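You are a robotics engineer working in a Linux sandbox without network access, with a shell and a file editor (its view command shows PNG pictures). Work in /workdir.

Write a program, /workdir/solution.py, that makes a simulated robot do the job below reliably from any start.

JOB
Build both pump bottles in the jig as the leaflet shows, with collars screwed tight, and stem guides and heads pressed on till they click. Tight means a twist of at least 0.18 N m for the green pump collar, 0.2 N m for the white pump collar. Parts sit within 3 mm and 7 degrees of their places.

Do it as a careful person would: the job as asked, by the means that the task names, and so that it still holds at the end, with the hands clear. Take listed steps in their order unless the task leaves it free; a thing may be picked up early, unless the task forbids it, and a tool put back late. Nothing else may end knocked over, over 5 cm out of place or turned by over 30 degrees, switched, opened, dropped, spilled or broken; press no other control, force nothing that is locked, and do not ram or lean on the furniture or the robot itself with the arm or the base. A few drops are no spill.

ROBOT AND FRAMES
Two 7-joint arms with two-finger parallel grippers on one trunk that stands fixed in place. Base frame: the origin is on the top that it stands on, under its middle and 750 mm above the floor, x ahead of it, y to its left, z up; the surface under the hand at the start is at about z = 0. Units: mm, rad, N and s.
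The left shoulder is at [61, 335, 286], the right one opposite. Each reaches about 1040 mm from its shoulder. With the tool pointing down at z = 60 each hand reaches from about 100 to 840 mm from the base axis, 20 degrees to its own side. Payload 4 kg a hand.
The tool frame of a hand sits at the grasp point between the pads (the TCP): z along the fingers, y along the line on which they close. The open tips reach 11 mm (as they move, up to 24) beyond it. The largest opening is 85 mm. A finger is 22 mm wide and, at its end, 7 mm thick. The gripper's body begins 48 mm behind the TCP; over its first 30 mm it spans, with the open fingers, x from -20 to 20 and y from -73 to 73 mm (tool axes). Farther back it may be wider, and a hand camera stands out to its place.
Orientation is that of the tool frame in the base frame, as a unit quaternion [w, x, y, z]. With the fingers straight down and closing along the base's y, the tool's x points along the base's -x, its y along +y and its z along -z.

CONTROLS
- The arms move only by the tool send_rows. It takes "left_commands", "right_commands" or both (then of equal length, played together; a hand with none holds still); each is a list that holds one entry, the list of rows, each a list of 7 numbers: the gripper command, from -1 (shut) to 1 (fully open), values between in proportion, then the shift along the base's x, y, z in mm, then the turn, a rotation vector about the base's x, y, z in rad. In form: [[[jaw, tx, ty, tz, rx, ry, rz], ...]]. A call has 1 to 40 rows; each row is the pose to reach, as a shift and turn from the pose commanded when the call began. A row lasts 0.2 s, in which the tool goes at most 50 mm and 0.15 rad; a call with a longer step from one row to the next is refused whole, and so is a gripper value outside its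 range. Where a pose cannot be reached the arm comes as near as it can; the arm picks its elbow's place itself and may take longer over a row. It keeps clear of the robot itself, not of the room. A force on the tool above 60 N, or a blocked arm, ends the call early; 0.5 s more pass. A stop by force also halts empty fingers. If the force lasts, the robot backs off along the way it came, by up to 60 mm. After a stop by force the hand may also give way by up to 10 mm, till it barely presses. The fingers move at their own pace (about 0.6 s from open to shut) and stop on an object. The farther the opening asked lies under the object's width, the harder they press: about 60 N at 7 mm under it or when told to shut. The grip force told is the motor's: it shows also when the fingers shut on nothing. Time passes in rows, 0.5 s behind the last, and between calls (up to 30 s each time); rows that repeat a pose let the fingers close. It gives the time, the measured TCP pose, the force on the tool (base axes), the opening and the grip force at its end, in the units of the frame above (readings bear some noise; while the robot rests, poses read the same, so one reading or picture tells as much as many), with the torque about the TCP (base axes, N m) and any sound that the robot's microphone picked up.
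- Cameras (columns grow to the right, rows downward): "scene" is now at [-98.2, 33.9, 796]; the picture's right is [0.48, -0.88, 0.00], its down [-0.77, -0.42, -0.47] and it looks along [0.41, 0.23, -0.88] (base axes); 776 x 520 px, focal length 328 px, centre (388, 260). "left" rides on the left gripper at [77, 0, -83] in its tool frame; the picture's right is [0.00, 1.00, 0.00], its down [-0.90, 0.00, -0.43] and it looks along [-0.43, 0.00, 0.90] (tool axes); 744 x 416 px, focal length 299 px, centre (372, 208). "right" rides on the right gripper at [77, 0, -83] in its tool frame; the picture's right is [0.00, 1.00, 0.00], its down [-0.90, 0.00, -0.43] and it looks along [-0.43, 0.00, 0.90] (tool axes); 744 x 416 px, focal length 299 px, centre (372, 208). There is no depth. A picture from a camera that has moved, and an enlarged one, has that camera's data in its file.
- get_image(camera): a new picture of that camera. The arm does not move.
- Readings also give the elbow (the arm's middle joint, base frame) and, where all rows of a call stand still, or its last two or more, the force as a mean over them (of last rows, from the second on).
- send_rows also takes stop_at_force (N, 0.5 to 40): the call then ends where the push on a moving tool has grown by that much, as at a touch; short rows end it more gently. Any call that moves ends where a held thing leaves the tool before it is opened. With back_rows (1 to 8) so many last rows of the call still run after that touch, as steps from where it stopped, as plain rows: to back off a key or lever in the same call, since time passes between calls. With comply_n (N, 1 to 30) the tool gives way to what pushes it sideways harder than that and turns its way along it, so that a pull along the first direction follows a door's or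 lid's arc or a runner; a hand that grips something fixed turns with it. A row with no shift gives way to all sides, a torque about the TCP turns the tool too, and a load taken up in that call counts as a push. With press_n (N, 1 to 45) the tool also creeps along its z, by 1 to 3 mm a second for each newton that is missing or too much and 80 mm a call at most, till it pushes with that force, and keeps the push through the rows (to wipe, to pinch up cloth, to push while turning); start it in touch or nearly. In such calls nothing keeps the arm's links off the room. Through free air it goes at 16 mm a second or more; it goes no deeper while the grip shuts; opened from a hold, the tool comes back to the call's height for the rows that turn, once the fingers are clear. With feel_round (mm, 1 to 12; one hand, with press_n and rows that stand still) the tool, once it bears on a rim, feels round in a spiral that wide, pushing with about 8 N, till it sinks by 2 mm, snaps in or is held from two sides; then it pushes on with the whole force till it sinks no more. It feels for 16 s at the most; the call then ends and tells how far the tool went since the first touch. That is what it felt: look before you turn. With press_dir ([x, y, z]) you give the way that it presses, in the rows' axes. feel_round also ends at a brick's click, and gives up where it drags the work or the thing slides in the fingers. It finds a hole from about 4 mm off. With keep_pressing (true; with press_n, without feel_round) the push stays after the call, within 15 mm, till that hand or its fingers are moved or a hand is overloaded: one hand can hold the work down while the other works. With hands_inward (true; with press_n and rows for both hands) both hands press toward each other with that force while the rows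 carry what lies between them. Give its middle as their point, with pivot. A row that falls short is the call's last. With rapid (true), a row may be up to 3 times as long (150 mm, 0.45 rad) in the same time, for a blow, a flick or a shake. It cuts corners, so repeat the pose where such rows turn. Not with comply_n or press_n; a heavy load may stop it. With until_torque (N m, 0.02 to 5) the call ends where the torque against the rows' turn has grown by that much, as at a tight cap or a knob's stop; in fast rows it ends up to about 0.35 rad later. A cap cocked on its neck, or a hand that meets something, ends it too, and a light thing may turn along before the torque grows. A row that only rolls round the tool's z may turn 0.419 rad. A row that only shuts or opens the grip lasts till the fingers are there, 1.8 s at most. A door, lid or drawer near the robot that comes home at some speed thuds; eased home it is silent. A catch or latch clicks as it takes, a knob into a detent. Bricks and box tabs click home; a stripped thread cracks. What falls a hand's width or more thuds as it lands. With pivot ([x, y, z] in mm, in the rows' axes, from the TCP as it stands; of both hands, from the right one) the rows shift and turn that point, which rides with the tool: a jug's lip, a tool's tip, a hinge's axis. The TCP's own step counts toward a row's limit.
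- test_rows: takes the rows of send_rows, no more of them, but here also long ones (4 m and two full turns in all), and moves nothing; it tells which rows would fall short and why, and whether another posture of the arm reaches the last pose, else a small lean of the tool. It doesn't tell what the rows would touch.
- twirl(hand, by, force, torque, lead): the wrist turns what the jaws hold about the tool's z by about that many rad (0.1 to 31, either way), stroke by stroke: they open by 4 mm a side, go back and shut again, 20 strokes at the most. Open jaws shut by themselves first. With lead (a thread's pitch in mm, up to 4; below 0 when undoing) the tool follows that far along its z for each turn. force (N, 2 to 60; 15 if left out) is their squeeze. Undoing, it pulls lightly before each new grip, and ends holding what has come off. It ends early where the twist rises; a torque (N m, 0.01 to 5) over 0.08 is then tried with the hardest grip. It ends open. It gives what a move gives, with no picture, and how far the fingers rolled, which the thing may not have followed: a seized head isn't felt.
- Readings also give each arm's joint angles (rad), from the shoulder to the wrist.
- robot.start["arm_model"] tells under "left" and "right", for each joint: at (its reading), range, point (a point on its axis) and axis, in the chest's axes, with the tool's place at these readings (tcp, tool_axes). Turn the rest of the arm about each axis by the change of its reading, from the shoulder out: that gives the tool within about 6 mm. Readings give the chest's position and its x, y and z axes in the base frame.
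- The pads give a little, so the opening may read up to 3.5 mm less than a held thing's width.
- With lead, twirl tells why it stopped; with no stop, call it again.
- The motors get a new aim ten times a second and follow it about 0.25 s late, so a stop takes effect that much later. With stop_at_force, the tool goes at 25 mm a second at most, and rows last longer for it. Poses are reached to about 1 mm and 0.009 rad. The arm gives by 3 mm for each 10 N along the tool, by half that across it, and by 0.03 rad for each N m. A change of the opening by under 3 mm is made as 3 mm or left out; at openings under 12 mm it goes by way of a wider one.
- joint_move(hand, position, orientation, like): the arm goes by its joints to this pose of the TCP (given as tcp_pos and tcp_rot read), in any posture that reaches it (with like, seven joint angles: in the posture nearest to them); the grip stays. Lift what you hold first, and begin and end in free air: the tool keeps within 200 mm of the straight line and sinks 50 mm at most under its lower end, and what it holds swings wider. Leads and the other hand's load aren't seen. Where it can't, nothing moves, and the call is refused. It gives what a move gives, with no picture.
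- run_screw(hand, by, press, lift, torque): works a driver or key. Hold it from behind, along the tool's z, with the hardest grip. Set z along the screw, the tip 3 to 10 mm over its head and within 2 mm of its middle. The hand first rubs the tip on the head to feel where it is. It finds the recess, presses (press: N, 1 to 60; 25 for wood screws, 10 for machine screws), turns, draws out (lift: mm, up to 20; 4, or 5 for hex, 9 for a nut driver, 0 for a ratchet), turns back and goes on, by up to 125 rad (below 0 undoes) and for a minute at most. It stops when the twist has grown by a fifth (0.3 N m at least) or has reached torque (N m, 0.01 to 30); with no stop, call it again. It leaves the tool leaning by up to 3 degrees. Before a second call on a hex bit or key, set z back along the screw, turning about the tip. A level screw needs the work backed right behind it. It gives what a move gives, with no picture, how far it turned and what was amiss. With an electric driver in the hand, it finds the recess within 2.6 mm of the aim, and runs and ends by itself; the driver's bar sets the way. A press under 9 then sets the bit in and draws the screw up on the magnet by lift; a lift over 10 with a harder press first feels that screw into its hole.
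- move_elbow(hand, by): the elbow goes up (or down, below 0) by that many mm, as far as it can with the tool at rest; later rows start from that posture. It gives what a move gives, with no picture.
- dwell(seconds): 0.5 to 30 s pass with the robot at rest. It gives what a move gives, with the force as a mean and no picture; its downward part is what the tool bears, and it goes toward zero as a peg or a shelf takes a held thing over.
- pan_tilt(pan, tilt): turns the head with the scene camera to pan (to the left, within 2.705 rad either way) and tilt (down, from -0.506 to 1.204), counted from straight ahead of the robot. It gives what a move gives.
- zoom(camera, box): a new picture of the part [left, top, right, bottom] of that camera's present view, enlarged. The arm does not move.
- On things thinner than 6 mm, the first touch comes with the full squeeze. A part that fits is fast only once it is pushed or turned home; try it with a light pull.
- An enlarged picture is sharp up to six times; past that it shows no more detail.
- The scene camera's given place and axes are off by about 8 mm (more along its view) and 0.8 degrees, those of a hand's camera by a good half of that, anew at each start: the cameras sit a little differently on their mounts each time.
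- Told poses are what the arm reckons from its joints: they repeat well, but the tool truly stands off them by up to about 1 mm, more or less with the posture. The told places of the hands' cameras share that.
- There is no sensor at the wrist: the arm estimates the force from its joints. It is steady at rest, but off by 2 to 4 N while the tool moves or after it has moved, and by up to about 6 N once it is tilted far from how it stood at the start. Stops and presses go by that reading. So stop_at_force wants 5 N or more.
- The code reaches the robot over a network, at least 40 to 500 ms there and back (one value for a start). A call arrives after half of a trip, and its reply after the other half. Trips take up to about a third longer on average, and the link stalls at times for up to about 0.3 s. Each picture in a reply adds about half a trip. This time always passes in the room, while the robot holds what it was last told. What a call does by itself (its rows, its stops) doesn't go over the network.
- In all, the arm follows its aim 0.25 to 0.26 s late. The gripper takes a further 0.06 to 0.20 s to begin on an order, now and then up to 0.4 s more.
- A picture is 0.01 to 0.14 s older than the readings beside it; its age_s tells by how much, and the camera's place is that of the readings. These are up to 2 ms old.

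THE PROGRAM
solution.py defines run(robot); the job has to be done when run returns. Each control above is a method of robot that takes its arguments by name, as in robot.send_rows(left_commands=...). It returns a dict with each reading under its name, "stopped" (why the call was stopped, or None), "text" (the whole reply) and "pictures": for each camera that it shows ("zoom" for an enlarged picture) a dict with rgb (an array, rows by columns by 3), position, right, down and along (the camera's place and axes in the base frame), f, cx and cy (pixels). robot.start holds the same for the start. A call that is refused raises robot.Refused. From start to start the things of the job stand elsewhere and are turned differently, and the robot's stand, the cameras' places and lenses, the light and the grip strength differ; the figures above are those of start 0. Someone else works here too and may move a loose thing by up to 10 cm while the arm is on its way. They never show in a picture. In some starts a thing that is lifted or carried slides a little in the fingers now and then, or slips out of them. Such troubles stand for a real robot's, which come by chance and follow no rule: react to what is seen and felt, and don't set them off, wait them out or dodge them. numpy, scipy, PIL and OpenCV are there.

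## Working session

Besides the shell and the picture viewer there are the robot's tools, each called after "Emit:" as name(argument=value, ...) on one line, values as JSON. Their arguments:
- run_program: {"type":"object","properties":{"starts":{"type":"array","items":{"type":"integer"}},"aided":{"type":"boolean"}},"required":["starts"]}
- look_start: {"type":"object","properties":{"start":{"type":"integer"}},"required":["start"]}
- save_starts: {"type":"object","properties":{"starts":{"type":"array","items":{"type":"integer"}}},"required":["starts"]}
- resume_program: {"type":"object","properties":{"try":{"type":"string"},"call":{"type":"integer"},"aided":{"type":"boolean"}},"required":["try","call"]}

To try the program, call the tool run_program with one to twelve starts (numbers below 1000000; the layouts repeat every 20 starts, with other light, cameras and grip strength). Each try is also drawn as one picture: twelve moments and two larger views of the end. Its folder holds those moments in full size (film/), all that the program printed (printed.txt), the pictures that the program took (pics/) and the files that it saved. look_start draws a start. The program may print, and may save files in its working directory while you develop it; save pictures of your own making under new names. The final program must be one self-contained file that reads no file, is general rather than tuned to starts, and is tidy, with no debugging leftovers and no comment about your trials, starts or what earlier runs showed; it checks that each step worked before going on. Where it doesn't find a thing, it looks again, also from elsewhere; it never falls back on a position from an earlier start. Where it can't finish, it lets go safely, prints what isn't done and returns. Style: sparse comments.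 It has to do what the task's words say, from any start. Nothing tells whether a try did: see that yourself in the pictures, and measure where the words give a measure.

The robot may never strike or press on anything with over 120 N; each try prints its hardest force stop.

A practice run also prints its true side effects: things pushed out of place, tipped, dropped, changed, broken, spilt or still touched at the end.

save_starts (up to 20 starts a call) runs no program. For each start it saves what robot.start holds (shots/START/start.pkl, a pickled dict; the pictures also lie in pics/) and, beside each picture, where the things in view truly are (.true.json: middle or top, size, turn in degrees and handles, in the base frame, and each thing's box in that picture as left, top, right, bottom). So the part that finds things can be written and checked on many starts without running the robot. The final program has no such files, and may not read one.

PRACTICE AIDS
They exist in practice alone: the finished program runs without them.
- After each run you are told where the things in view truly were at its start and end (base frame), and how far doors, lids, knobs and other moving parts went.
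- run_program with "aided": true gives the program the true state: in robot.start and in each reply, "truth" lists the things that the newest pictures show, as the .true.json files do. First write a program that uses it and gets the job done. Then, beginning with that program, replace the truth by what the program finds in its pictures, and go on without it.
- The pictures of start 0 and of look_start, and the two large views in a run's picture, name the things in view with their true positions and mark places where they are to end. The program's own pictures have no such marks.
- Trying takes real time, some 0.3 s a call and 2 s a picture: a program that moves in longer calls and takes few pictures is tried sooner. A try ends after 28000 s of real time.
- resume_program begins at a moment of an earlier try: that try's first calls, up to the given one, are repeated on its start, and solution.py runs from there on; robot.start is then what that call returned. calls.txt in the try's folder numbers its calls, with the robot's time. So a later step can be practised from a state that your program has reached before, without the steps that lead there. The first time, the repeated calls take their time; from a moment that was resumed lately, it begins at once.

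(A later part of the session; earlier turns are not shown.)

```bash
cd /workdir; ls; ls dev tmp runs; cat dev/base.py dev/kin.py
```

```text
dev
pics
runs
shots
solution.py
start0
tmp
dev:
base.py
e1.py
e2.py
e3.py
e4.py
e5.py
kin.py

runs:
002_start0
003_start19
004_start19
005_start19
006_start19
007_start19
008_start19
009_start19
010_start19
011_start19

tmp:
a.png
all.txt
b.png
c.png
cal.py
col.py
dump.py
m.py
mont.py
o.sh
prof.py
sc0.png
sc1.png
sc2.png
sc3.png
sc4.png
t.py
import numpy as np, cv2, pickle, time
from scipy.spatial.transform import Rotation as Ro
np.set_printoptions(precision=2,suppress=True,linewidth=200)
R0=np.diag([-1.,1,-1])
SH={'left':np.array([60.,330]),'right':np.array([60.,-330])}
def rv(v): return Ro.from_rotvec(v).as_matrix()
def ori(psi,tilt=(0,0)): return rv([tilt[0],tilt[1],0])@rv([0,0,psi])@R0
def quat(q): return Ro.from_quat(list(q[1:])+[q[0]]).as_matrix()
class Bot:
    def __init__(s,robot):
        s.r=robot; s.last=dict(robot.start); s.log=[]
        s.jaw={h:s.last[h+'_finger_gap'] for h in SH}
        s.truth={}
    def upd(s,r):
        s.last.update(r); return r
    def pos(s,h): return np.array(s.last[h+'_tcp_pos'],float)
    def rot(s,h): return quat(s.last[h+'_tcp_rot'])
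    def par(s,h):
        R=s.rot(h); z=R[:,2]; ax=np.cross([0,0,-1],z); n=np.linalg.norm(ax)
        t=ax/max(n,1e-9)*np.arctan2(n,-z[2])
        M=rv(-t)@R@R0.T; psi=np.arctan2(M[1,0],M[0,0])
        w=s.pos(h)-309.5*z; az=np.arctan2(w[1]-SH[h][1],w[0]-SH[h][0])
        j7=s.last[h+'_joint angles'][6]*(1 if h=='right' else -1)
        g=j7-np.pi+az
        psi+=2*np.pi*np.round((g-psi)/2/np.pi)
        return psi,t[:2]
    def rows(s,h,rows,**k):
        return s.upd(s.r.send_rows(**{h+'_commands':[[[float(v) for v in r] for r in rows]]},**k))
    def J(s,h): return float(np.clip(s.jaw[h]/42.5-1,-1,1))
    def move(s,h,p,psi=None,tilt=None,gap=None,step=45,turn=.14,**k):
        if gap is not None: s.jaw[h]=gap
        p=np.array(p,float)
        while True:
            a,t=s.par(h); p0=s.pos(h); Rs=s.rot(h)
            b=a if psi is None else psi; u=t if tilt is None else np.array(tilt,float)
            ang=np.hypot(b-a,np.linalg.norm(u-t))
            n=max(1,int(np.ceil(max(np.linalg.norm(p-p0)/step,ang/turn))))
            m=min(n,38,int(2.8/max(ang/n,1e-6)))
            rows=[[s.J(h),*((p-p0)*i/n),*Ro.from_matrix(ori(a+(b-a)*i/n,t+(u-t)*i/n)@Rs.T).as_rotvec()] for i in range(1,m+1)]
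            r=s.rows(h,rows,**k)
            if m==n or r['stopped']: return r
    def grip(s,h,gap):
        s.jaw[h]=gap
        return s.rows(h,[[s.J(h),0,0,0,0,0,0]]*2)
    def shot(s,cam,P=None,half=None,tag=''):
        if P is None:
            r=s.r.get_image(camera=cam); pic=r['pictures'][cam]
        else:
            if cam=='scene': c=s.r.start['pictures']['scene']; C=np.stack([c['right'],c['down'],c['along']],1); o=c['position']; f=c['f']; W,H=776,520
            else:
                R=s.rot(cam); C=R@np.array([[0,1,0],[-.9033,0,-.429],[-.429,0,.9033]]).T; o=s.pos(cam)+R@[77,0,-83]; f=298.6; W,H=744,416
            q=C.T@(np.array(P,float)-o); u=W/2+f*q[0]/q[2]; v=H/2+f*q[1]/q[2]
            hh=min(H/2,max(H/12,f*half/q[2])); hw=hh*W/H
            u=np.clip(u,hw,W-hw); v=np.clip(v,hh,H-hh)
            r=s.r.zoom(camera=cam,box=[float(u-hw),float(v-hh),float(u+hw),float(v+hh)]); pic=r['pictures']['zoom']
        s.log.append(dict(tag=tag,cam=cam,pic=dict(pic),truth=r.get('truth'),state={k:v for k,v in s.last.items() if k not in('pictures','truth','arm_model')}))
        s.lasttruth=r.get('truth')
        return pic
    def save(s): pickle.dump(s.log,open('log.pkl','wb'))
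    def show(s,h,t=''):
        L=s.last
        print(t,h,'t',L['time'],'pos',L[h+'_tcp_pos'],'par',np.round(s.par(h)[0],3),np.round(s.par(h)[1],3),'F',L[h+'_ft_force'],'T',L[h+'_wrist_torque'],'gap',L[h+'_finger_gap'],L[h+'_grasp_force'],'q',L[h+'_joint angles'],'stop',L['stopped'])
        x=[l for l in L['text'].split('\n') if not l.startswith(('left_','right_','time','chest','head pan')) and 'joints allow' not in l]
        if x: print('    TEXT:',x)
def fk(m,q):
    R=np.eye(3); t=np.zeros(3); pts=[]
    for a,p,ax,v in zip(m['at'],m['point'],m['axis'],q):
        p=np.array(p); pts.append(R@p+t)
        Q=rv(np.array(ax)/np.linalg.norm(ax)*(v-a)); t=t+R@(p-Q@p); R=R@Q
    return R@np.array(m['tcp'])+t+[0,0,285.8], R@np.array(m['tool_axes']).T, np.array(pts)+[0,0,285.8]
def planar(h,p,R):
    w=p-309.5*R[:,2]-[*SH[h],285.8]; az=np.arctan2(w[1],w[0]); r=np.hypot(w[0],w[1]); d=np.linalg.norm(w)
    q4=np.arccos(np.clip((d*d-420.8**2-314.4**2)/(2*420.8*314.4),-1,1))
    q2=np.arctan2(r,w[2])-np.arctan2(314.4*np.sin(q4),420.8+314.4*np.cos(q4))
    M=(rv([0,0,az])@rv([0,q2+q4,0])).T@R@rv([0,0,np.pi])
    a,b,c=Ro.from_matrix(M).as_euler('ZYZ')
    if abs(a)>np.pi/2: a,b,c=a-np.sign(a)*np.pi,-b,c-np.sign(c)*np.pi
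    s=1 if h=='right' else -1
    return np.array([s*az,q2,0,q4,-s*a,b,-s*c])
def jmove(b,h,p,psi,tilt=(0,0)):
    R=ori(psi,tilt); q=Ro.from_matrix(R).as_quat()
    like=planar(h,np.array(p,float),R)
    r=b.upd(b.r.joint_move(hand=h,position=[float(v) for v in p],orientation=[float(q[3]),*map(float,q[:3])],like=[float(v) for v in like]))
    return like
class Arm:
    def __init__(s,b,h):
        s.b=b; s.h=h; s.sync()
    def sync(s):
        s.p=s.b.pos(s.h); s.psi,s.t=s.b.par(s.h)
    def jm(s,p,psi,t=(0,0)):
        jmove(s.b,s.h,p,psi,t); s.p=np.array(p,float); s.psi=psi; s.t=np.array(t,float)
    def mv(s,p,psi=None,t=None,step=45,turn=.14,hold=0,**k):
        p=np.array(p,float); psi=s.psi if psi is None else psi; t=s.t if t is None else np.array(t,float)
        ang=np.hypot(psi-s.psi,np.linalg.norm(t-s.t)); n=max(1,int(np.ceil(max(np.linalg.norm(p-s.p)/step,ang/turn))))
        Rs=ori(s.psi,s.t)
        rows=[[s.b.J(s.h),*((p-s.p)*i/n),*Ro.from_matrix(ori(s.psi+(psi-s.psi)*i/n,s.t+(t-s.t)*i/n)@Rs.T).as_rotvec()] for i in range(1,n+1)]
        r=s.b.rows(s.h,rows+[rows[-1]]*hold,**k)
        s.p=p; s.psi=psi; s.t=t
        if r['stopped'] or 'press_n' in k: s.sync()
        return r
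    def z(s,z,**k): return s.mv([s.p[0],s.p[1],z],**k)
import sys
def run(robot):
    so=sys.stdout; sys.stdout=open('out.txt','w')
    b=Bot(robot)
    try: go(b)
    finally:
        b.save(); sys.stdout.close(); sys.stdout=so
def tell(b,names):
    for t in b.lasttruth or []:
        if any(n in t['name'] for n in names) and abs(t['centre'][0]-278)<40 and t['centre'][1]>170: print('     ',t['name'],t['centre'],t.get('yaw'),t.get('tilt'),t.get('foot_top_z'),{k:v for k,v in t.items() if k not in('name','centre','yaw','tilt','foot_top_z','size','box')})
```

```bash
cd /workdir; cat tmp/all.txt | head -150; cat dev/e4.py dev/e5.py; cat tmp/o.sh tmp/mont.py
```

```text
0 [432.6, 452.8, 279.1] [375.3, 24.8, 278.8] [0.503, 1.08]
   dust cap [644, 531, 108] -106.0 0
   empty blue bottle [312, 334, 61] 77.0 0
   green pump collar [312, -25, 9] 109.0 0
   green pump head [667, 449, 160] None None
   green pump swivel [667, 446, 136] None None
   green spout head [348, 52, 23] -87.0 0
   green stem guide [306, 98, 12] 3.0 0
   pump chamber [323, 415, 78] 0.0 0
   pump chamber [323, 485, 78] 0.0 0
   pump piston [131, 119, 33] -24.0 0
   pump piston [216, 50, 33] 152.0 0
   pump spring [226, -14, 15] -84.0 0
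   pump spring [273, 36, 21] 19.0 0
   white pump collar [266, 96, 15] 3.0 0
   white spout head [345, 112, 23] -87.0 0
   white stem guide [215, 110, 12] 175.0 0
1 [375.4, 502.1, 363.6] [376.2, -0.5, 359.7] [0.33, 1.002]
   empty blue bottle [323, 394, 67] -155.0 0
   empty brown bottle [354, 500, 67] 81.0 0
   green pump collar [260, -10, 13] -82.0 15
   green spout head [433, -32, 11] 42.0 0
   green stem guide [255, 122, 12] 11.0 0
   pump chamber [435, 397, 78] -3.0 0
   pump chamber [438, 467, 78] -3.0 0
   pump piston [346, 48, 33] -108.0 0
   pump piston [363, 4, 33] 42.0 0
   pump spring [280, 28, 21] -1.0 0
   pump spring [320, -15, 7] 179.0 90
   valve ball [240, 28, 17] -1.0 0
   valve ball [240, 88, 17] -1.0 0
   white pump collar [360, 87, 15] -1.0 0
   white spout head [429, 115, 17] -167.0 0
   white stem guide [400, 27, 12] -1.0 0
2 [422.3, 477.6, 310.7] [371.7, 53.9, 281.3] [0.714, 0.993]
   empty blue bottle [233, 429, 67] -110.0 0
   empty brown bottle [376, 510, 67] 167.0 0
   green pump collar [372, 25, 15] 0.0 0
   green spout head [365, -25, 11] 157.0 0
   green stem guide [421, 39, 12] -15.0 0
   pump chamber [414, 403, 78] -11.0 0
   pump chamber [427, 471, 78] -11.0 0
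   pump piston [332, 25, 35] 0.0 0
   pump piston [451, -24, 27] -95.0 0
   pump spring [234, -15, 15] -153.0 0
   pump spring [240, 145, 7] 0.0 90
   valve ball [252, 25, 17] 0.0 0
   valve ball [252, 85, 17] 0.0 0
   white pump collar [370, 129, 14] -23.0 19
   white spout head [452, 97, 23] -90.0 0
   white stem guide [304, 96, 12] 142.0 0
3 [347.6, 490.2, 364.0] [376.0, 18.0, 315.3] [0.496, 1.038]
   empty blue bottle [405, 377, 61] -163.0 0
   empty brown bottle [257, 508, 67] 17.0 0
   green pump collar [322, 75, 15] 0.0 0
   green spout head [238, 14, 11] 95.0 0
   green stem guide [362, 135, 12] 0.0 0
   pump chamber [373, 465, 78] 0.0 0
   pump chamber [373, 535, 78] 0.0 0
   pump piston [189, 39, 27] 24.0 0
   pump piston [360, 101, 33] 83.0 0
   pump spring [236, 187, 7] 0.0 90
   pump spring [261, 113, 21] 76.0 0
   valve ball [202, 75, 17] 0.0 0
   valve ball [202, 135, 17] 0.0 0
   white pump collar [322, 135, 15] 0.0 0
   white spout head [404, 168, 11] 89.0 0
   white stem guide [326, 33, 6] -82.0 0
4 [378.3, 501.0, 336.4] [371.1, 64.2, 323.6] [0.38, 0.998]
   empty blue bottle [230, 406, 67] -128.0 0
   empty brown bottle [338, 513, 67] 85.0 0
   green pump collar [300, 129, 13] -173.0 18
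   green spout head [452, 37, 23] -90.0 0
   green stem guide [371, 114, 12] 86.0 0
   pump chamber [406, 486, 78] 2.0 0
   pump chamber [409, 417, 78] 2.0 0
   pump piston [249, 115, 33] -92.0 0
   pump piston [344, -21, 27] 175.0 0
   pump spring [327, 49, 21] -125.0 0
   pump spring [395, 38, 21] -92.0 0
   valve ball [252, 25, 17] 0.0 0
   valve ball [252, 85, 17] 0.0 0
   white pump collar [308, -7, 14] 2.0 21
   white spout head [452, 97, 23] -90.0 0
   white stem guide [395, -18, 6] 32.0 0
5 [423.5, 340.5, 346.3] [454.1, -74.1, 299.5] [0.41, 0.958]
   empty blue bottle [169, 313, 65] 175.0 12
   empty brown bottle [207, 398, 67] 91.0 0
   green pump collar [397, -122, 9] -145.0 0
   green spout head [393, -61, 23] -94.0 0
   green stem guide [357, -10, 12] -4.0 0
   pink spray button [502, -345, 106] None None
   pump chamber [365, 385, 78] 5.0 0
   pump chamber [371, 315, 78] 5.0 0
   pump leaflet [571, -2, 133] -99.0 0
   pump piston [221, -31, 33] 98.0 0
   pump piston [257, -27, 33] 29.0 0
   pump spring [237, -114, 15] 134.0 0
   pump spring [244, 20, 21] 53.0 0
   white pump collar [317, -8, 15] -4.0 0
   white spout head [397, -1, 23] -94.0 0
   white stem guide [310, -46, 12] -94.0 0
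6 [496.9, 468.3, 323.0] [375.6, -14.2, 299.3] [0.401, 1.007]
   empty blue bottle [221, 449, 65] -163.0 11
   empty brown bottle [328, 487, 67] 0.0 0
   green pump collar [361, -8, 14] 43.0 21
   green spout head [452, 37, 23] -90.0 0
   green stem guide [412, 85, 12] 0.0 0
   pump chamber [423, 415, 78] 0.0 0
   pump chamber [423, 485, 78] 0.0 0
   pump piston [280, 144, 21] -73.0 47
   pump piston [308, 27, 33] -21.0 0
   pump spring [232, 59, 21] 165.0 0
   pump spring [440, -21, 7] 179.0 90
   valve ball [252, 25, 17] 0.0 0
   valve ball [252, 85, 17] 0.0 0
   white pump collar [372, 85, 15] 0.0 0
   white spout head [452, 97, 23] -90.0 0
   white stem guide [412, 25, 12] 0.0 0
7 [418.4, 466.6, 337.1] [375.3, 27.7, 352.6] [0.377, 1.04]
   chamber board [296, 451, 64] -96.0 0
   empty blue bottle [199, 401, 67] -79.0 0
   empty brown bottle [245, 495, 67] 82.0 0
   green pump collar [204, -25, 9] -62.0 0
   green pump head [704, 450, 160] None None
   green spout head [402, 37, 23] -90.0 0
   green stem guide [282, 84, 12] 2.0 0
   pump chamber [367, 408, 78] -6.0 0
   pump chamber [374, 478, 78] -6.0 0
   pump piston [276, 118, 33] 178.0 0
   pump piston [303, 28, 33] 111.0 0
   pump spring [268, 10, 21] 40.0 0
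   pump spring [307, -19, 7] -177.0 90
   white pump collar [322, 85, 15] 0.0 0
   white spout head [242, 91, 17] 89.0 0
   white stem guide [346, -7, 10] -92.0 24
8 [489.5, 539.6, 300.4] [376.0, 14.4, 338.1] [0.613, 0.873]
   empty blue bottle [220, 433, 64] -176.0 11
   empty brown bottle [346, 495, 67] 102.0 0
   green pump collar [380, 128, 14] 21.0 20
   green spout head [446, -30, 11] 101.0 0
   green stem guide [317, -19, 6] 40.0 0
   pump chamber [423, 415, 78] 0.0 0
   pump chamber [423, 485, 78] 0.0 0
   pump piston [285, 144, 21] 114.0 47
   pump piston [332, 25, 35] 0.0 0
   pump spring [322, 138, 7] 5.0 90
   pump spring [369, -18, 15] 59.0 0
   valve ball [252, 25, 17] 0.0 0
   valve ball [252, 85, 17] 0.0 0
def go(b):
    h='left'; A=Arm(b,h); S=np.array([277.8,297.])
    b.move('right',[420,-160,300],-.5,(0,0))
    def pick(name,P,zt,gap,psi,up):
        A.jm([*P,zt+100],psi); b.grip(h,gap); A.z(zt+24); b.grip(h,0); b.show(h,name+' grip'); A.z(up)
    def put(name,z1,z2,gap,f=8,off=(0,0),psi=-3.14):
        A.jm([*(S+off),z1+15],psi); A.z(z1); b.shot(h,[*S,137],30,name+'_pre')
        A.z(z2,step=5,stop_at_force=f); b.show(h,name+' in')
    def rel(name,gap):
        b.grip(h,gap); b.show(h,name+' rel'); A.z(A.p[2]+60); b.shot(h,[*S,140],35,name+'_post'); b.shot('scene',[*S,100],100,'sc'); tell(b,[''])
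    pick('bottle',(238,424),112,45,-3.14,190); put('bottle',175,122,45); rel('bottle',45)
    pick('chamber',(382,408.3),132,36,-1.7,300); put('chamber',280,145,36); rel('chamber',36)
    pick('ball',(252,85),15,22,-3.14,190); b.shot(h,A.p-[0,0,22],20,'ballhand'); put('ball',172,163,22); rel('ball',16)
    pick('spring',(279,69),26,26,-3.14,200); put('spring',188,163,26); rel('spring',22)
    pick('piston',(322,58),42,24,-3.14,220); put('piston',202,163,24,6); rel('piston',20)
    pick('collar',(372,25),14,42,-3.14,230); put('collar',215,130,42,8)
    b.shot(h,[*S,130],35,'collar_on'); tell(b,[''])
def go(b):
    h='left'; A=Arm(b,h); b.jaw[h]=0
    S=np.array([277.8,297.]); A.p[:2]=S; A.t=np.zeros(2)
    def roll(d,dz=0,hold=0,**k):
        n=int(np.ceil(abs(d)/.41))
        rows=[[b.J(h),0,0,dz*i/n,0,0,d*i/n] for i in range(1,n+1)]
        r=b.rows(h,rows+rows[-1:]*hold,**k); b.show(h,'roll'); return r
    def ease():
        b.rows(h,[[b.J(h),0,0,.3*b.last['left_ft_force'][2],0,0,0]]); b.show(h,'ease')
    def tr():
        b.shot(h,[*S,130],35,'tw_'); print('   ',[(t['name'][-6:],t['yaw'],t['foot_top_z']) for t in b.lasttruth if any(n in t['name'] for n in('blue b','green pump c','jig'))])
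    roll(-2.8,press_n=25,until_torque=.3); ease()
    b.grip(h,38); roll(-.6-b.par(h)[0]); b.grip(h,0)
    roll(-5.2,press_n=25,until_torque=.3); ease()
    b.grip(h,38); roll(-.6-b.par(h)[0],dz=146.5-b.pos(h)[2]+1); b.grip(h,0); tr()
    for i in range(12):
        r=roll(-.25,press_n=30,keep_pressing=True,hold=2); tr()
    ease()
    b.grip(h,38); b.show(h,'open'); tr()
R=$(ls -d /workdir/runs/* | tail -1); echo $R; sed -e 's/ q \[.*\] stop/ stop/' -e 's/; the commanded pose now lies.*//' $R/out.txt | cut -c1-${1:-420}; tail -1 $R/calls.txt
import pickle,cv2,numpy as np,sys,glob,re
R=sorted(glob.glob('runs/*'))[-1] if len(sys.argv)<3 else sys.argv[2]
L=pickle.load(open(R+'/log.pkl','rb'))
a=[]
for l in L:
    if re.search(sys.argv[1],l['tag']):
        im=l['pic']['rgb'][:,:,::-1]; H,W=im.shape[:2]; im=cv2.resize(im[:,(W-H)//2:(W+H)//2],(320,320),interpolation=cv2.INTER_AREA); im=cv2.convertScaleAbs(im,alpha=1.3); cv2.putText(im,l['tag'],(4,16),0,.5,(0,255,255)); a.append(im)
n=min(5,len(a))
while len(a)%n: a.append(0*a[0])
cv2.imwrite('tmp/a.png',np.vstack([np.hstack(a[i:i+n]) for i in range(0,len(a),n)]))
```

```bash
cd /workdir; sed -n 150,400p tmp/all.txt; cat runs/011_start19/out.txt | cut -c1-330; cat runs/011_start19/calls.txt | tail -40
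```

```text
   valve ball [252, 85, 17] 0.0 0
   white pump collar [236, -11, 13] -104.0 14
   white spout head [420, 47, 17] -49.0 0
   white stem guide [331, 65, 12] -175.0 0
9 [390.5, 490.7, 363.2] [375.7, 5.1, 261.2] [0.672, 1.091]
   empty blue bottle [247, 389, 67] 93.0 0
   empty brown bottle [279, 469, 67] -12.0 0
   green pump collar [372, 25, 15] 0.0 0
   green spout head [311, 36, 17] -1.0 0
   green stem guide [294, 126, 11] 167.0 26
   pump chamber [429, 489, 78] 1.0 0
   pump chamber [430, 419, 78] 1.0 0
   pump piston [273, -13, 27] 150.0 0
   pump piston [360, 127, 27] -153.0 0
   pump spring [231, 59, 21] -47.0 0
   pump spring [413, 74, 21] -19.0 0
   valve ball [252, 25, 17] 0.0 0
   valve ball [252, 85, 17] 0.0 0
   white pump collar [372, 85, 15] 0.0 0
   white spout head [452, 97, 23] -90.0 0
   white stem guide [351, -26, 6] -101.0 0
10 [415.4, 537.3, 264.1] [374.2, 39.2, 325.5] [0.48, 0.885]
   empty blue bottle [354, 446, 67] 164.0 0
   empty brown bottle [335, 525, 67] 3.0 0
   green pump collar [434, 27, 9] -86.0 0
   green spout head [452, 87, 23] -90.0 0
   green stem guide [412, 135, 12] 0.0 0
   pump chamber [430, 528, 78] 3.0 0
   pump chamber [434, 458, 78] 3.0 0
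   pump piston [271, 184, 6] 109.0 97
   pump piston [370, 167, 33] -31.0 0
   pump spring [261, 25, 15] 98.0 0
   pump spring [404, 190, 7] 0.0 90
   valve ball [252, 75, 17] 0.0 0
   valve ball [252, 135, 17] 0.0 0
   white pump collar [322, 35, 12] -168.0 14
   white spout head [325, 92, 17] -20.0 0
   white stem guide [379, 41, 10] -34.0 21
11 [455.5, 432.1, 352.8] [375.4, 27.0, 267.5] [0.71, 0.997]
   empty blue bottle [243, 440, 67] 150.0 0
   empty brown bottle [340, 497, 67] 131.0 0
   green pump collar [302, 44, 15] -76.0 0
   green spout head [452, 37, 23] -90.0 0
   green stem guide [347, -6, 11] -168.0 29
   pump chamber [408, 491, 78] 3.0 0
   pump chamber [411, 421, 78] 3.0 0
   pump piston [388, 0, 33] 147.0 0
   pump piston [447, -25, 27] 7.0 0
   pump spring [286, -12, 15] 102.0 0
   pump spring [405, 139, 7] -1.0 90
   valve ball [252, 25, 17] 0.0 0
   valve ball [252, 85, 17] 0.0 0
   white pump collar [294, 129, 13] -9.0 18
   white spout head [452, 97, 23] -90.0 0
   white stem guide [354, 127, 10] -87.0 24
12 [382.9, 496.6, 364.0] [373.2, 45.9, 277.7] [0.827, 1.201]
   empty blue bottle [235, 394, 67] -26.0 0
   empty brown bottle [244, 492, 67] -51.0 0
   green pump collar [245, -22, 9] 48.0 0
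   green spout head [204, 47, 17] -71.0 0
   green stem guide [156, -25, 6] -116.0 0
   pump chamber [304, 401, 78] -5.0 0
   pump chamber [310, 471, 78] -5.0 0
   pump leaflet [539, 121, 133] -76.0 0
   pump parts board [252, 60, 10] -90.0 0
   pump piston [136, 128, 27] -18.0 0
   pump piston [307, 16, 33] -52.0 0
   pump spring [249, 63, 21] -125.0 0
   pump spring [268, 138, 7] -8.0 90
   white pump collar [309, 62, 15] -170.0 0
   white spout head [323, 124, 17] -62.0 0
   white stem guide [319, -28, 6] 25.0 0
13 [427.2, 458.7, 313.3] [373.9, 37.3, 315.8] [0.428, 0.998]
   empty blue bottle [310, 413, 67] -108.0 0
   empty brown bottle [227, 495, 67] -98.0 0
   green pump collar [335, -18, 9] -26.0 0
   green spout head [452, 37, 23] -90.0 0
   green stem guide [404, -22, 6] -162.0 0
   pump chamber [395, 495, 78] 2.0 0
   pump chamber [397, 425, 78] 2.0 0
   pump piston [247, 145, 22] 63.0 44
   pump piston [283, -12, 27] -108.0 0
   pump spring [316, 61, 21] 133.0 0
   pump spring [362, 121, 21] 17.0 0
   valve ball [252, 25, 17] 0.0 0
   valve ball [252, 85, 17] 0.0 0
   white pump collar [368, 32, 15] 168.0 0
   white spout head [452, 97, 23] -90.0 0
   white stem guide [412, 25, 12] 0.0 0
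14 [431.0, 490.8, 276.6] [375.3, 25.6, 290.1] [0.735, 0.969]
   empty blue bottle [415, 339, 61] 87.0 0
   empty brown bottle [323, 468, 67] 16.0 0
   green pump collar [323, 49, 15] -80.0 0
   green spout head [452, 37, 23] -90.0 0
   green stem guide [412, 85, 12] 0.0 0
   pump chamber [423, 415, 78] 0.0 0
   pump chamber [423, 485, 78] 0.0 0
   pump piston [248, 52, 33] -66.0 0
   pump piston [316, 144, 21] -143.0 47
   pump spring [279, 4, 21] -102.0 0
   pump spring [292, 85, 21] 0.0 0
   valve ball [252, 25, 17] 0.0 0
   valve ball [252, 85, 17] 0.0 0
   white pump collar [363, 105, 15] -59.0 0
   white spout head [394, -20, 11] 94.0 0
   white stem guide [411, 128, 10] -86.0 23
15 [378.6, 495.7, 364.0] [370.8, 63.5, 234.1] [0.606, 1.051]
   empty blue bottle [232, 415, 67] 94.0 0
   empty brown bottle [251, 510, 67] 78.0 0
   green pump collar [447, -22, 9] 155.0 0
   green spout head [452, 37, 23] -90.0 0
   green stem guide [412, 85, 12] 0.0 0
   pump chamber [345, 410, 78] -9.0 0
   pump chamber [356, 480, 78] -9.0 0
   pump piston [302, -27, 27] 10.0 0
   pump piston [375, 16, 33] 161.0 0
   pump spring [236, 112, 21] 115.0 0
   pump spring [322, 7, 21] -160.0 0
   valve ball [252, 25, 17] 0.0 0
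   valve ball [252, 85, 17] 0.0 0
   white pump collar [230, -19, 9] 53.0 0
   white spout head [332, 114, 17] -112.0 0
   white stem guide [420, 128, 10] -116.0 22
16 [424.7, 461.0, 308.1] [373.6, 43.9, 339.5] [0.702, 1.091]
   empty blue bottle [235, 436, 64] 132.0 11
   empty brown bottle [377, 489, 67] 68.0 0
   green pump collar [405, 52, 15] -96.0 0
   green spout head [452, 37, 23] -90.0 0
   green stem guide [379, 128, 10] 88.0 21
   pump chamber [436, 412, 78] -5.0 0
   pump chamber [443, 481, 78] -5.0 0
   pump piston [325, 55, 33] 71.0 0
   pump piston [445, 101, 33] -169.0 0
   pump spring [323, -9, 15] -167.0 0
   pump spring [359, -15, 15] 4.0 0
   valve ball [252, 25, 17] 0.0 0
   valve ball [252, 85, 17] 0.0 0
   white pump collar [308, 100, 15] 71.0 0
   white spout head [410, -32, 11] 116.0 0
   white stem guide [272, -27, 6] 170.0 0
17 [435.0, 417.7, 318.0] [375.3, 21.8, 262.9] [0.553, 0.853]
   empty blue bottle [280, 423, 67] -5.0 0
   empty brown bottle [335, 492, 67] -5.0 0
   green pump collar [337, -25, 9] 174.0 0
   green spout head [452, 37, 23] -90.0 0
   green stem guide [373, 57, 12] 169.0 0
   pump chamber [424, 413, 78] -5.0 0
   pump chamber [430, 483, 78] -5.0 0
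   pump piston [301, 37, 33] -54.0 0
   pump piston [338, 54, 33] -86.0 0
   pump spring [245, 53, 21] 25.0 0
   pump spring [290, -25, 15] -103.0 0
   valve ball [252, 25, 17] 0.0 0
   valve ball [252, 85, 17] 0.0 0
   white pump collar [334, 126, 14] -2.0 23
   white spout head [452, 97, 23] -90.0 0
   white stem guide [391, 117, 12] -69.0 0
18 [412.5, 538.6, 364.0] [376.5, 4.4, 263.2] [0.37, 1.012]
   empty blue bottle [346, 406, 67] 176.0 0
   empty brown bottle [305, 515, 67] -150.0 0
   green pump collar [345, 54, 15] -10.0 0
   green spout head [448, 58, 23] -86.0 0
   green stem guide [289, 2, 10] 28.0 23
   pump chamber [404, 406, 78] -7.0 0
   pump chamber [412, 475, 78] -7.0 0
   pump parts board [347, 74, 10] -86.0 0
   pump piston [302, 62, 33] -40.0 0
   pump piston [403, -23, 27] -126.0 0
   pump spring [298, 99, 21] -86.0 0
   pump spring [452, -27, 15] -158.0 0
   valve ball [249, 32, 17] 4.0 0
   white pump collar [337, 123, 15] -41.0 0
   white spout head [444, 118, 23] -86.0 0
   white stem guide [392, 98, 12] 69.0 0
19 [456.5, 481.6, 281.5] [377.0, -1.0, 341.9] [0.4, 0.949]
   empty blue bottle [238, 424, 67] -7.0 0
   empty brown bottle [234, 508, 67] -25.0 0
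   green pump collar [372, 25, 15] 0.0 0
   green spout head [452, 37, 23] -90.0 0
   green stem guide [412, 85, 12] 0.0 0
   pump chamber [382, 408, 78] -7.0 0
   pump chamber [390, 478, 78] -7.0 0
   pump piston [322, 58, 33] 148.0 0
   pump piston [337, 127, 27] 39.0 0
   pump spring [279, 69, 21] -128.0 0
   pump spring [325, -14, 15] 59.0 0
   valve ball [252, 25, 17] 0.0 0
   valve ball [252, 85, 17] 0.0 0
   white pump collar [372, 85, 15] 0.0 0
   white spout head [452, 97, 23] -90.0 0
   white stem guide [448, -23, 6] 114.0 0
roll left t 131.0 pos [280.1, 297.1, 149.9] par -5.933 [-0. -0.] F [-2.7, 0.4, 24.8] T [0.03, 0.16, 0.06] gap 29.1 56.5 q [-0.096, 0.07, -0.246, 2.403, 0.024, 0.667, 2.623] stop None
ease left t 132.0 pos [278.3, 297.4, 150.3] par -5.933 [-0.   -0.01] F [0.4, -0.1, 3.3] T [0.18, 0.13, -0.02] gap 29.1 56.8 q [-0.096, 0.065, -0.248, 2.407, 0.023, 0.667, 2.625] stop None
roll left t 138.6 pos [277.8, 296.8, 149.1] par -0.593 [ 0. -0.] F [0.9, -0.1, 0.0] T [0.1, 0.19, 0.01] gap 38.0 0.0 q [1.375, 0.721, 1.918, 2.445, -0.759, 1.119, -1.515] stop None
roll left t 148.8 pos [279.8, 296.9, 144.5] par -5.797 [-0.  0.] F [-2.0, 1.0, 23.5] T [0.25, 0.36, 0.05] gap 29.1 56.5 q [0.712, 0.077, 0.616, 2.433, -0.077, 0.648, 2.616] stop None
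ease left t 149.8 pos [279.0, 297.2, 144.7] par -5.797 [-0. -0.] F [0.4, -1.1, 2.7] T [0.19, 0.12, 0.07] gap 29.1 56.6 q [0.709, 0.072, 0.614, 2.436, -0.075, 0.646, 2.618] stop None
roll left t 156.2 pos [277.9, 297.2, 147.5] par -0.599 [ 0.01 -0.  ] F [-0.2, 0.5, -0.4] T [-0.03, 0.1, -0.03] gap 38.0 0.1 q [1.314, 0.846, 1.986, 2.445, -0.806, 1.246, -1.382] stop None
    [('bottle', -12.0, [8.0, 130.0]), ('collar', -99.0, [116.0, 135.0]), ('mp jig', -90.0, [0.0, 32.0])]
roll left t 159.9 pos [278.9, 297.8, 147.0] par -0.854 [-0. -0.] F [-4.7, -1.3, 30.1] T [0.08, 0.25, 0.06] gap 29.1 56.7 q [1.33, 0.773, 1.936, 2.443, -0.787, 1.175, -1.185] stop None
    [('bottle', -13.0, [8.0, 129.0]), ('collar', -114.0, [115.0, 134.0]), ('mp jig', -90.0, [0.0, 32.0])]
roll left t 161.9 pos [279.1, 297.9, 146.8] par -1.1 [-0.  0.] F [-4.5, -2.1, 30.2] T [0.02, 0.23, 0.07] gap 29.1 57.1 q [1.354, 0.709, 1.895, 2.445, -0.763, 1.108, -1.005] stop None
    [('bottle', -13.0, [8.0, 129.0]), ('collar', -128.0, [115.0, 134.0]), ('mp jig', -90.0, [0.0, 32.0])]
roll left t 163.9 pos [279.4, 298.0, 146.6] par -1.351 [-0.  0.] F [-4.0, -2.9, 30.0] T [0.15, 0.12, 0.03] gap 29.1 56.3 q [1.379, 0.641, 1.852, 2.443, -0.73, 1.04, -0.827] stop None
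    [('bottle', -13.0, [8.0, 129.0]), ('collar', -142.0, [115.0, 134.0]), ('mp jig', -90.0, [0.0, 32.0])]
roll left t 165.9 pos [279.6, 297.9, 146.7] par -1.602 [-0.  0.] F [-4.2, -1.5, 29.2] T [0.06, 0.15, 0.1] gap 29.1 56.6 q [1.4, 0.572, 1.806, 2.443, -0.689, 0.976, -0.656] stop None
    [('bottle', -13.0, [8.0, 129.0]), ('collar', -156.0, [115.0, 134.0]), ('mp jig', -90.0, [0.0, 32.0])]
roll left t 168.0 pos [280.2, 298.3, 146.1] par -1.847 [-0.  0.] F [-2.5, -1.9, 31.2] T [0.11, 0.06, 0.03] gap 29.1 56.4 q [1.408, 0.501, 1.752, 2.442, -0.642, 0.913, -0.497] stop None
    [('bottle', -13.0, [7.0, 129.0]), ('collar', -171.0, [115.0, 133.0]), ('mp jig', -90.0, [0.0, 32.0])]
roll left t 170.0 pos [280.2, 298.1, 145.4] par -2.099 [-0.  0.] F [-3.5, -1.4, 28.8] T [0.02, 0.23, 0.05] gap 29.1 56.8 q [1.424, 0.431, 1.698, 2.443, -0.585, 0.85, -0.344] stop None
    [('bottle', -14.0, [8.0, 129.0]), ('collar', 175.0, [115.0, 133.0]), ('mp jig', -90.0, [0.0, 32.0])]
roll left t 172.1 pos [280.3, 298.1, 143.5] par -2.347 [0. 0.] F [-2.7, 0.2, 32.3] T [0.05, 0.21, 0.11] gap 29.1 56.4 q [1.415, 0.363, 1.625, 2.447, -0.522, 0.791, -0.199] stop None
    [('bottle', -15.0, [8.0, 129.0]), ('collar', 161.0, [114.0, 133.0]), ('mp jig', -90.0, [0.0, 32.0])]
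roll left t 174.1 pos [280.4, 297.8, 143.2] par -2.595 [0. 0.] F [-3.0, 0.8, 30.8] T [0.22, 0.21, 0.18] gap 29.1 56.0 q [1.41, 0.298, 1.557, 2.447, -0.445, 0.742, -0.061] stop None
    [('bottle', -15.0, [8.0, 129.0]), ('collar', 147.0, [114.0, 133.0]), ('mp jig', -90.0, [0.0, 32.0])]
roll left t 176.1 pos [280.4, 297.7, 143.1] par -2.846 [0. 0.] F [-3.4, 0.7, 31.5] T [0.2, 0.15, 0.11] gap 29.1 56.3 q [1.386, 0.239, 1.477, 2.447, -0.367, 0.705, 0.079] stop None
    [('bottle', -22.0, [7.0, 129.0]), ('collar', 132.0, [114.0, 133.0]), ('mp jig', -90.0, [0.0, 32.0])]
roll left t 178.2 pos [280.6, 297.7, 143.1] par -3.094 [0. 0.] F [-2.1, -1.8, 28.0] T [0.27, 0.25, 0.14] gap 29.1 57.1 q [1.34, 0.188, 1.386, 2.449, -0.295, 0.679, 0.227] stop None
    [('bottle', -34.0, [8.0, 129.0]), ('collar', 118.0, [114.0, 133.0]), ('mp jig', -90.0, [0.0, 32.0])]
roll left t 180.2 pos [280.5, 297.8, 143.0] par -3.342 [ 0. -0.] F [-3.7, 1.9, 28.6] T [0.0, 0.15, 0.13] gap 29.1 56.4 q [1.278, 0.154, 1.288, 2.447, -0.237, 0.663, 0.396] stop None
    [('bottle', -48.0, [8.0, 129.0]), ('collar', 104.0, [114.0, 133.0]), ('mp jig', -90.0, [0.0, 32.0])]
roll left t 182.2 pos [280.5, 297.7, 143.0] par -3.596 [-0.  0.] F [-4.1, -1.9, 31.5] T [-0.05, 0.37, 0.16] gap 29.1 57.1 q [1.199, 0.133, 1.19, 2.445, -0.202, 0.658, 0.604] stop None
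    [('bottle', -61.0, [7.0, 129.0]), ('collar', 89.0, [114.0, 133.0]), ('mp jig', -90.0, [0.0, 32.0])]
ease left t 183.6 pos [277.9, 296.7, 144.2] par -3.601 [ 0. -0.] F [0.9, -0.3, -0.6] T [0.11, -0.04, -0.03] gap 29.1 57.1 q [1.232, 0.108, 1.199, 2.452, -0.166, 0.651, 0.557] stop None
open left t 184.9 pos [277.9, 296.8, 144.1] par -3.601 [-0.  0.] F [-0.1, -0.7, -0.5] T [0.33, 0.02, 0.06] gap 38.0 0.1 q [1.213, 0.119, 1.194, 2.447, -0.185, 0.661, 0.583] stop None
    [('bottle', -62.0, [8.0, 130.0]), ('collar', 89.0, [115.0, 133.0]), ('mp jig', -90.0, [0.0, 32.0])]
76 125.5 s send_rows
77 125.8 s zoom
78 131.0 s send_rows
79 132.0 s send_rows
80 133.4 s send_rows
81 138.6 s send_rows
82 140.2 s send_rows
83 148.8 s send_rows
84 149.8 s send_rows
85 151.2 s send_rows
86 156.2 s send_rows
87 157.9 s send_rows
88 158.2 s zoom
89 159.9 s send_rows
90 160.2 s zoom
91 161.9 s send_rows
92 162.2 s zoom
93 163.9 s send_rows
94 164.2 s zoom
95 165.9 s send_rows
96 166.3 s zoom
97 168.0 s send_rows
98 168.2 s zoom
99 170.0 s send_rows
100 170.3 s zoom
101 172.1 s send_rows
102 172.4 s zoom
103 174.1 s send_rows
104 174.4 s zoom
105 176.1 s send_rows
106 176.5 s zoom
107 178.2 s send_rows
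108 178.4 s zoom
109 180.2 s send_rows
110 180.4 s zoom
111 182.2 s send_rows
112 182.4 s zoom
113 183.6 s send_rows
114 184.9 s send_rows
115 185.2 s zoom
```

View /workdir/start0/pics/000_scene.png

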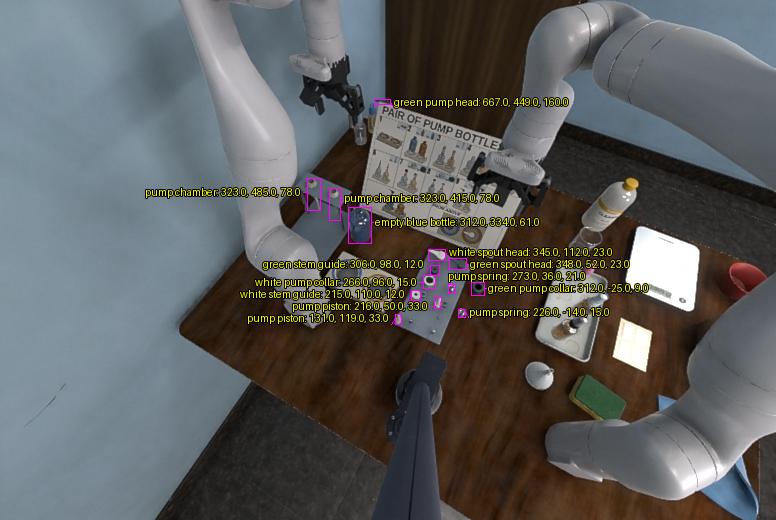

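```bash
cd /workdir; ls runs/002_start0 runs/002_start0/pics | head -50; ls pics | head; ls runs/003_start19/pics | head -60
```

```text
runs/002_start0:
calls.txt
film
film.png
pics
printed.txt
solution.py

runs/002_start0/pics:
000_left.json
000_left.png
000_right.json
000_right.png
000_scene.json
000_scene.png
002_scene.json
002_scene.png
003_zoom.json
003_zoom.png
004_zoom.json
004_zoom.png
005_zoom.json
005_zoom.png
006_zoom.json
006_zoom.png
007_zoom.json
007_zoom.png
008_zoom.json
008_zoom.png
009_zoom.json
009_zoom.png
010_zoom.json
010_zoom.png
011_zoom.json
011_zoom.png
012_zoom.json
012_zoom.png
000_left.json
000_left.png
000_right.json
000_right.png
000_scene.json
000_scene.png
005_zoom.json
005_zoom.png
007_zoom.json
007_zoom.png
009_zoom.json
009_zoom.png
012_zoom.json
012_zoom.png
014_zoom.json
014_zoom.png
017_zoom.json
017_zoom.png
019_zoom.json
019_zoom.png
022_zoom.json
022_zoom.png
024_zoom.json
024_zoom.png
027_zoom.json
027_zoom.png
029_zoom.json
029_zoom.png
031_left.json
031_left.png
034_left.json
034_left.png
036_left.json
036_left.png
038_left.json
038_left.png
041_left.json
041_left.png
049_zoom.json
049_zoom.png
051_zoom.json
051_zoom.png
053_zoom.json
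053_zoom.png
056_zoom.json
056_zoom.png
058_zoom.json
058_zoom.png
061_zoom.json
061_zoom.png
063_zoom.json
063_zoom.png
065_zoom.json
065_zoom.png
068_zoom.json
068_zoom.png
070_zoom.json
070_zoom.png
073_zoom.json
073_zoom.png
```

```bash
cd /workdir; python -c "
import cv2,numpy as np
a=[cv2.resize(cv2.imread(f'runs/002_start0/pics/{i:03d}_zoom.png'),(517,346)) for i in range(3,12)]
cv2.imwrite('tmp/a.png',np.vstack([np.hstack(a[i:i+3]) for i in (0,3,6)]))"
```

```text
(no output)
```

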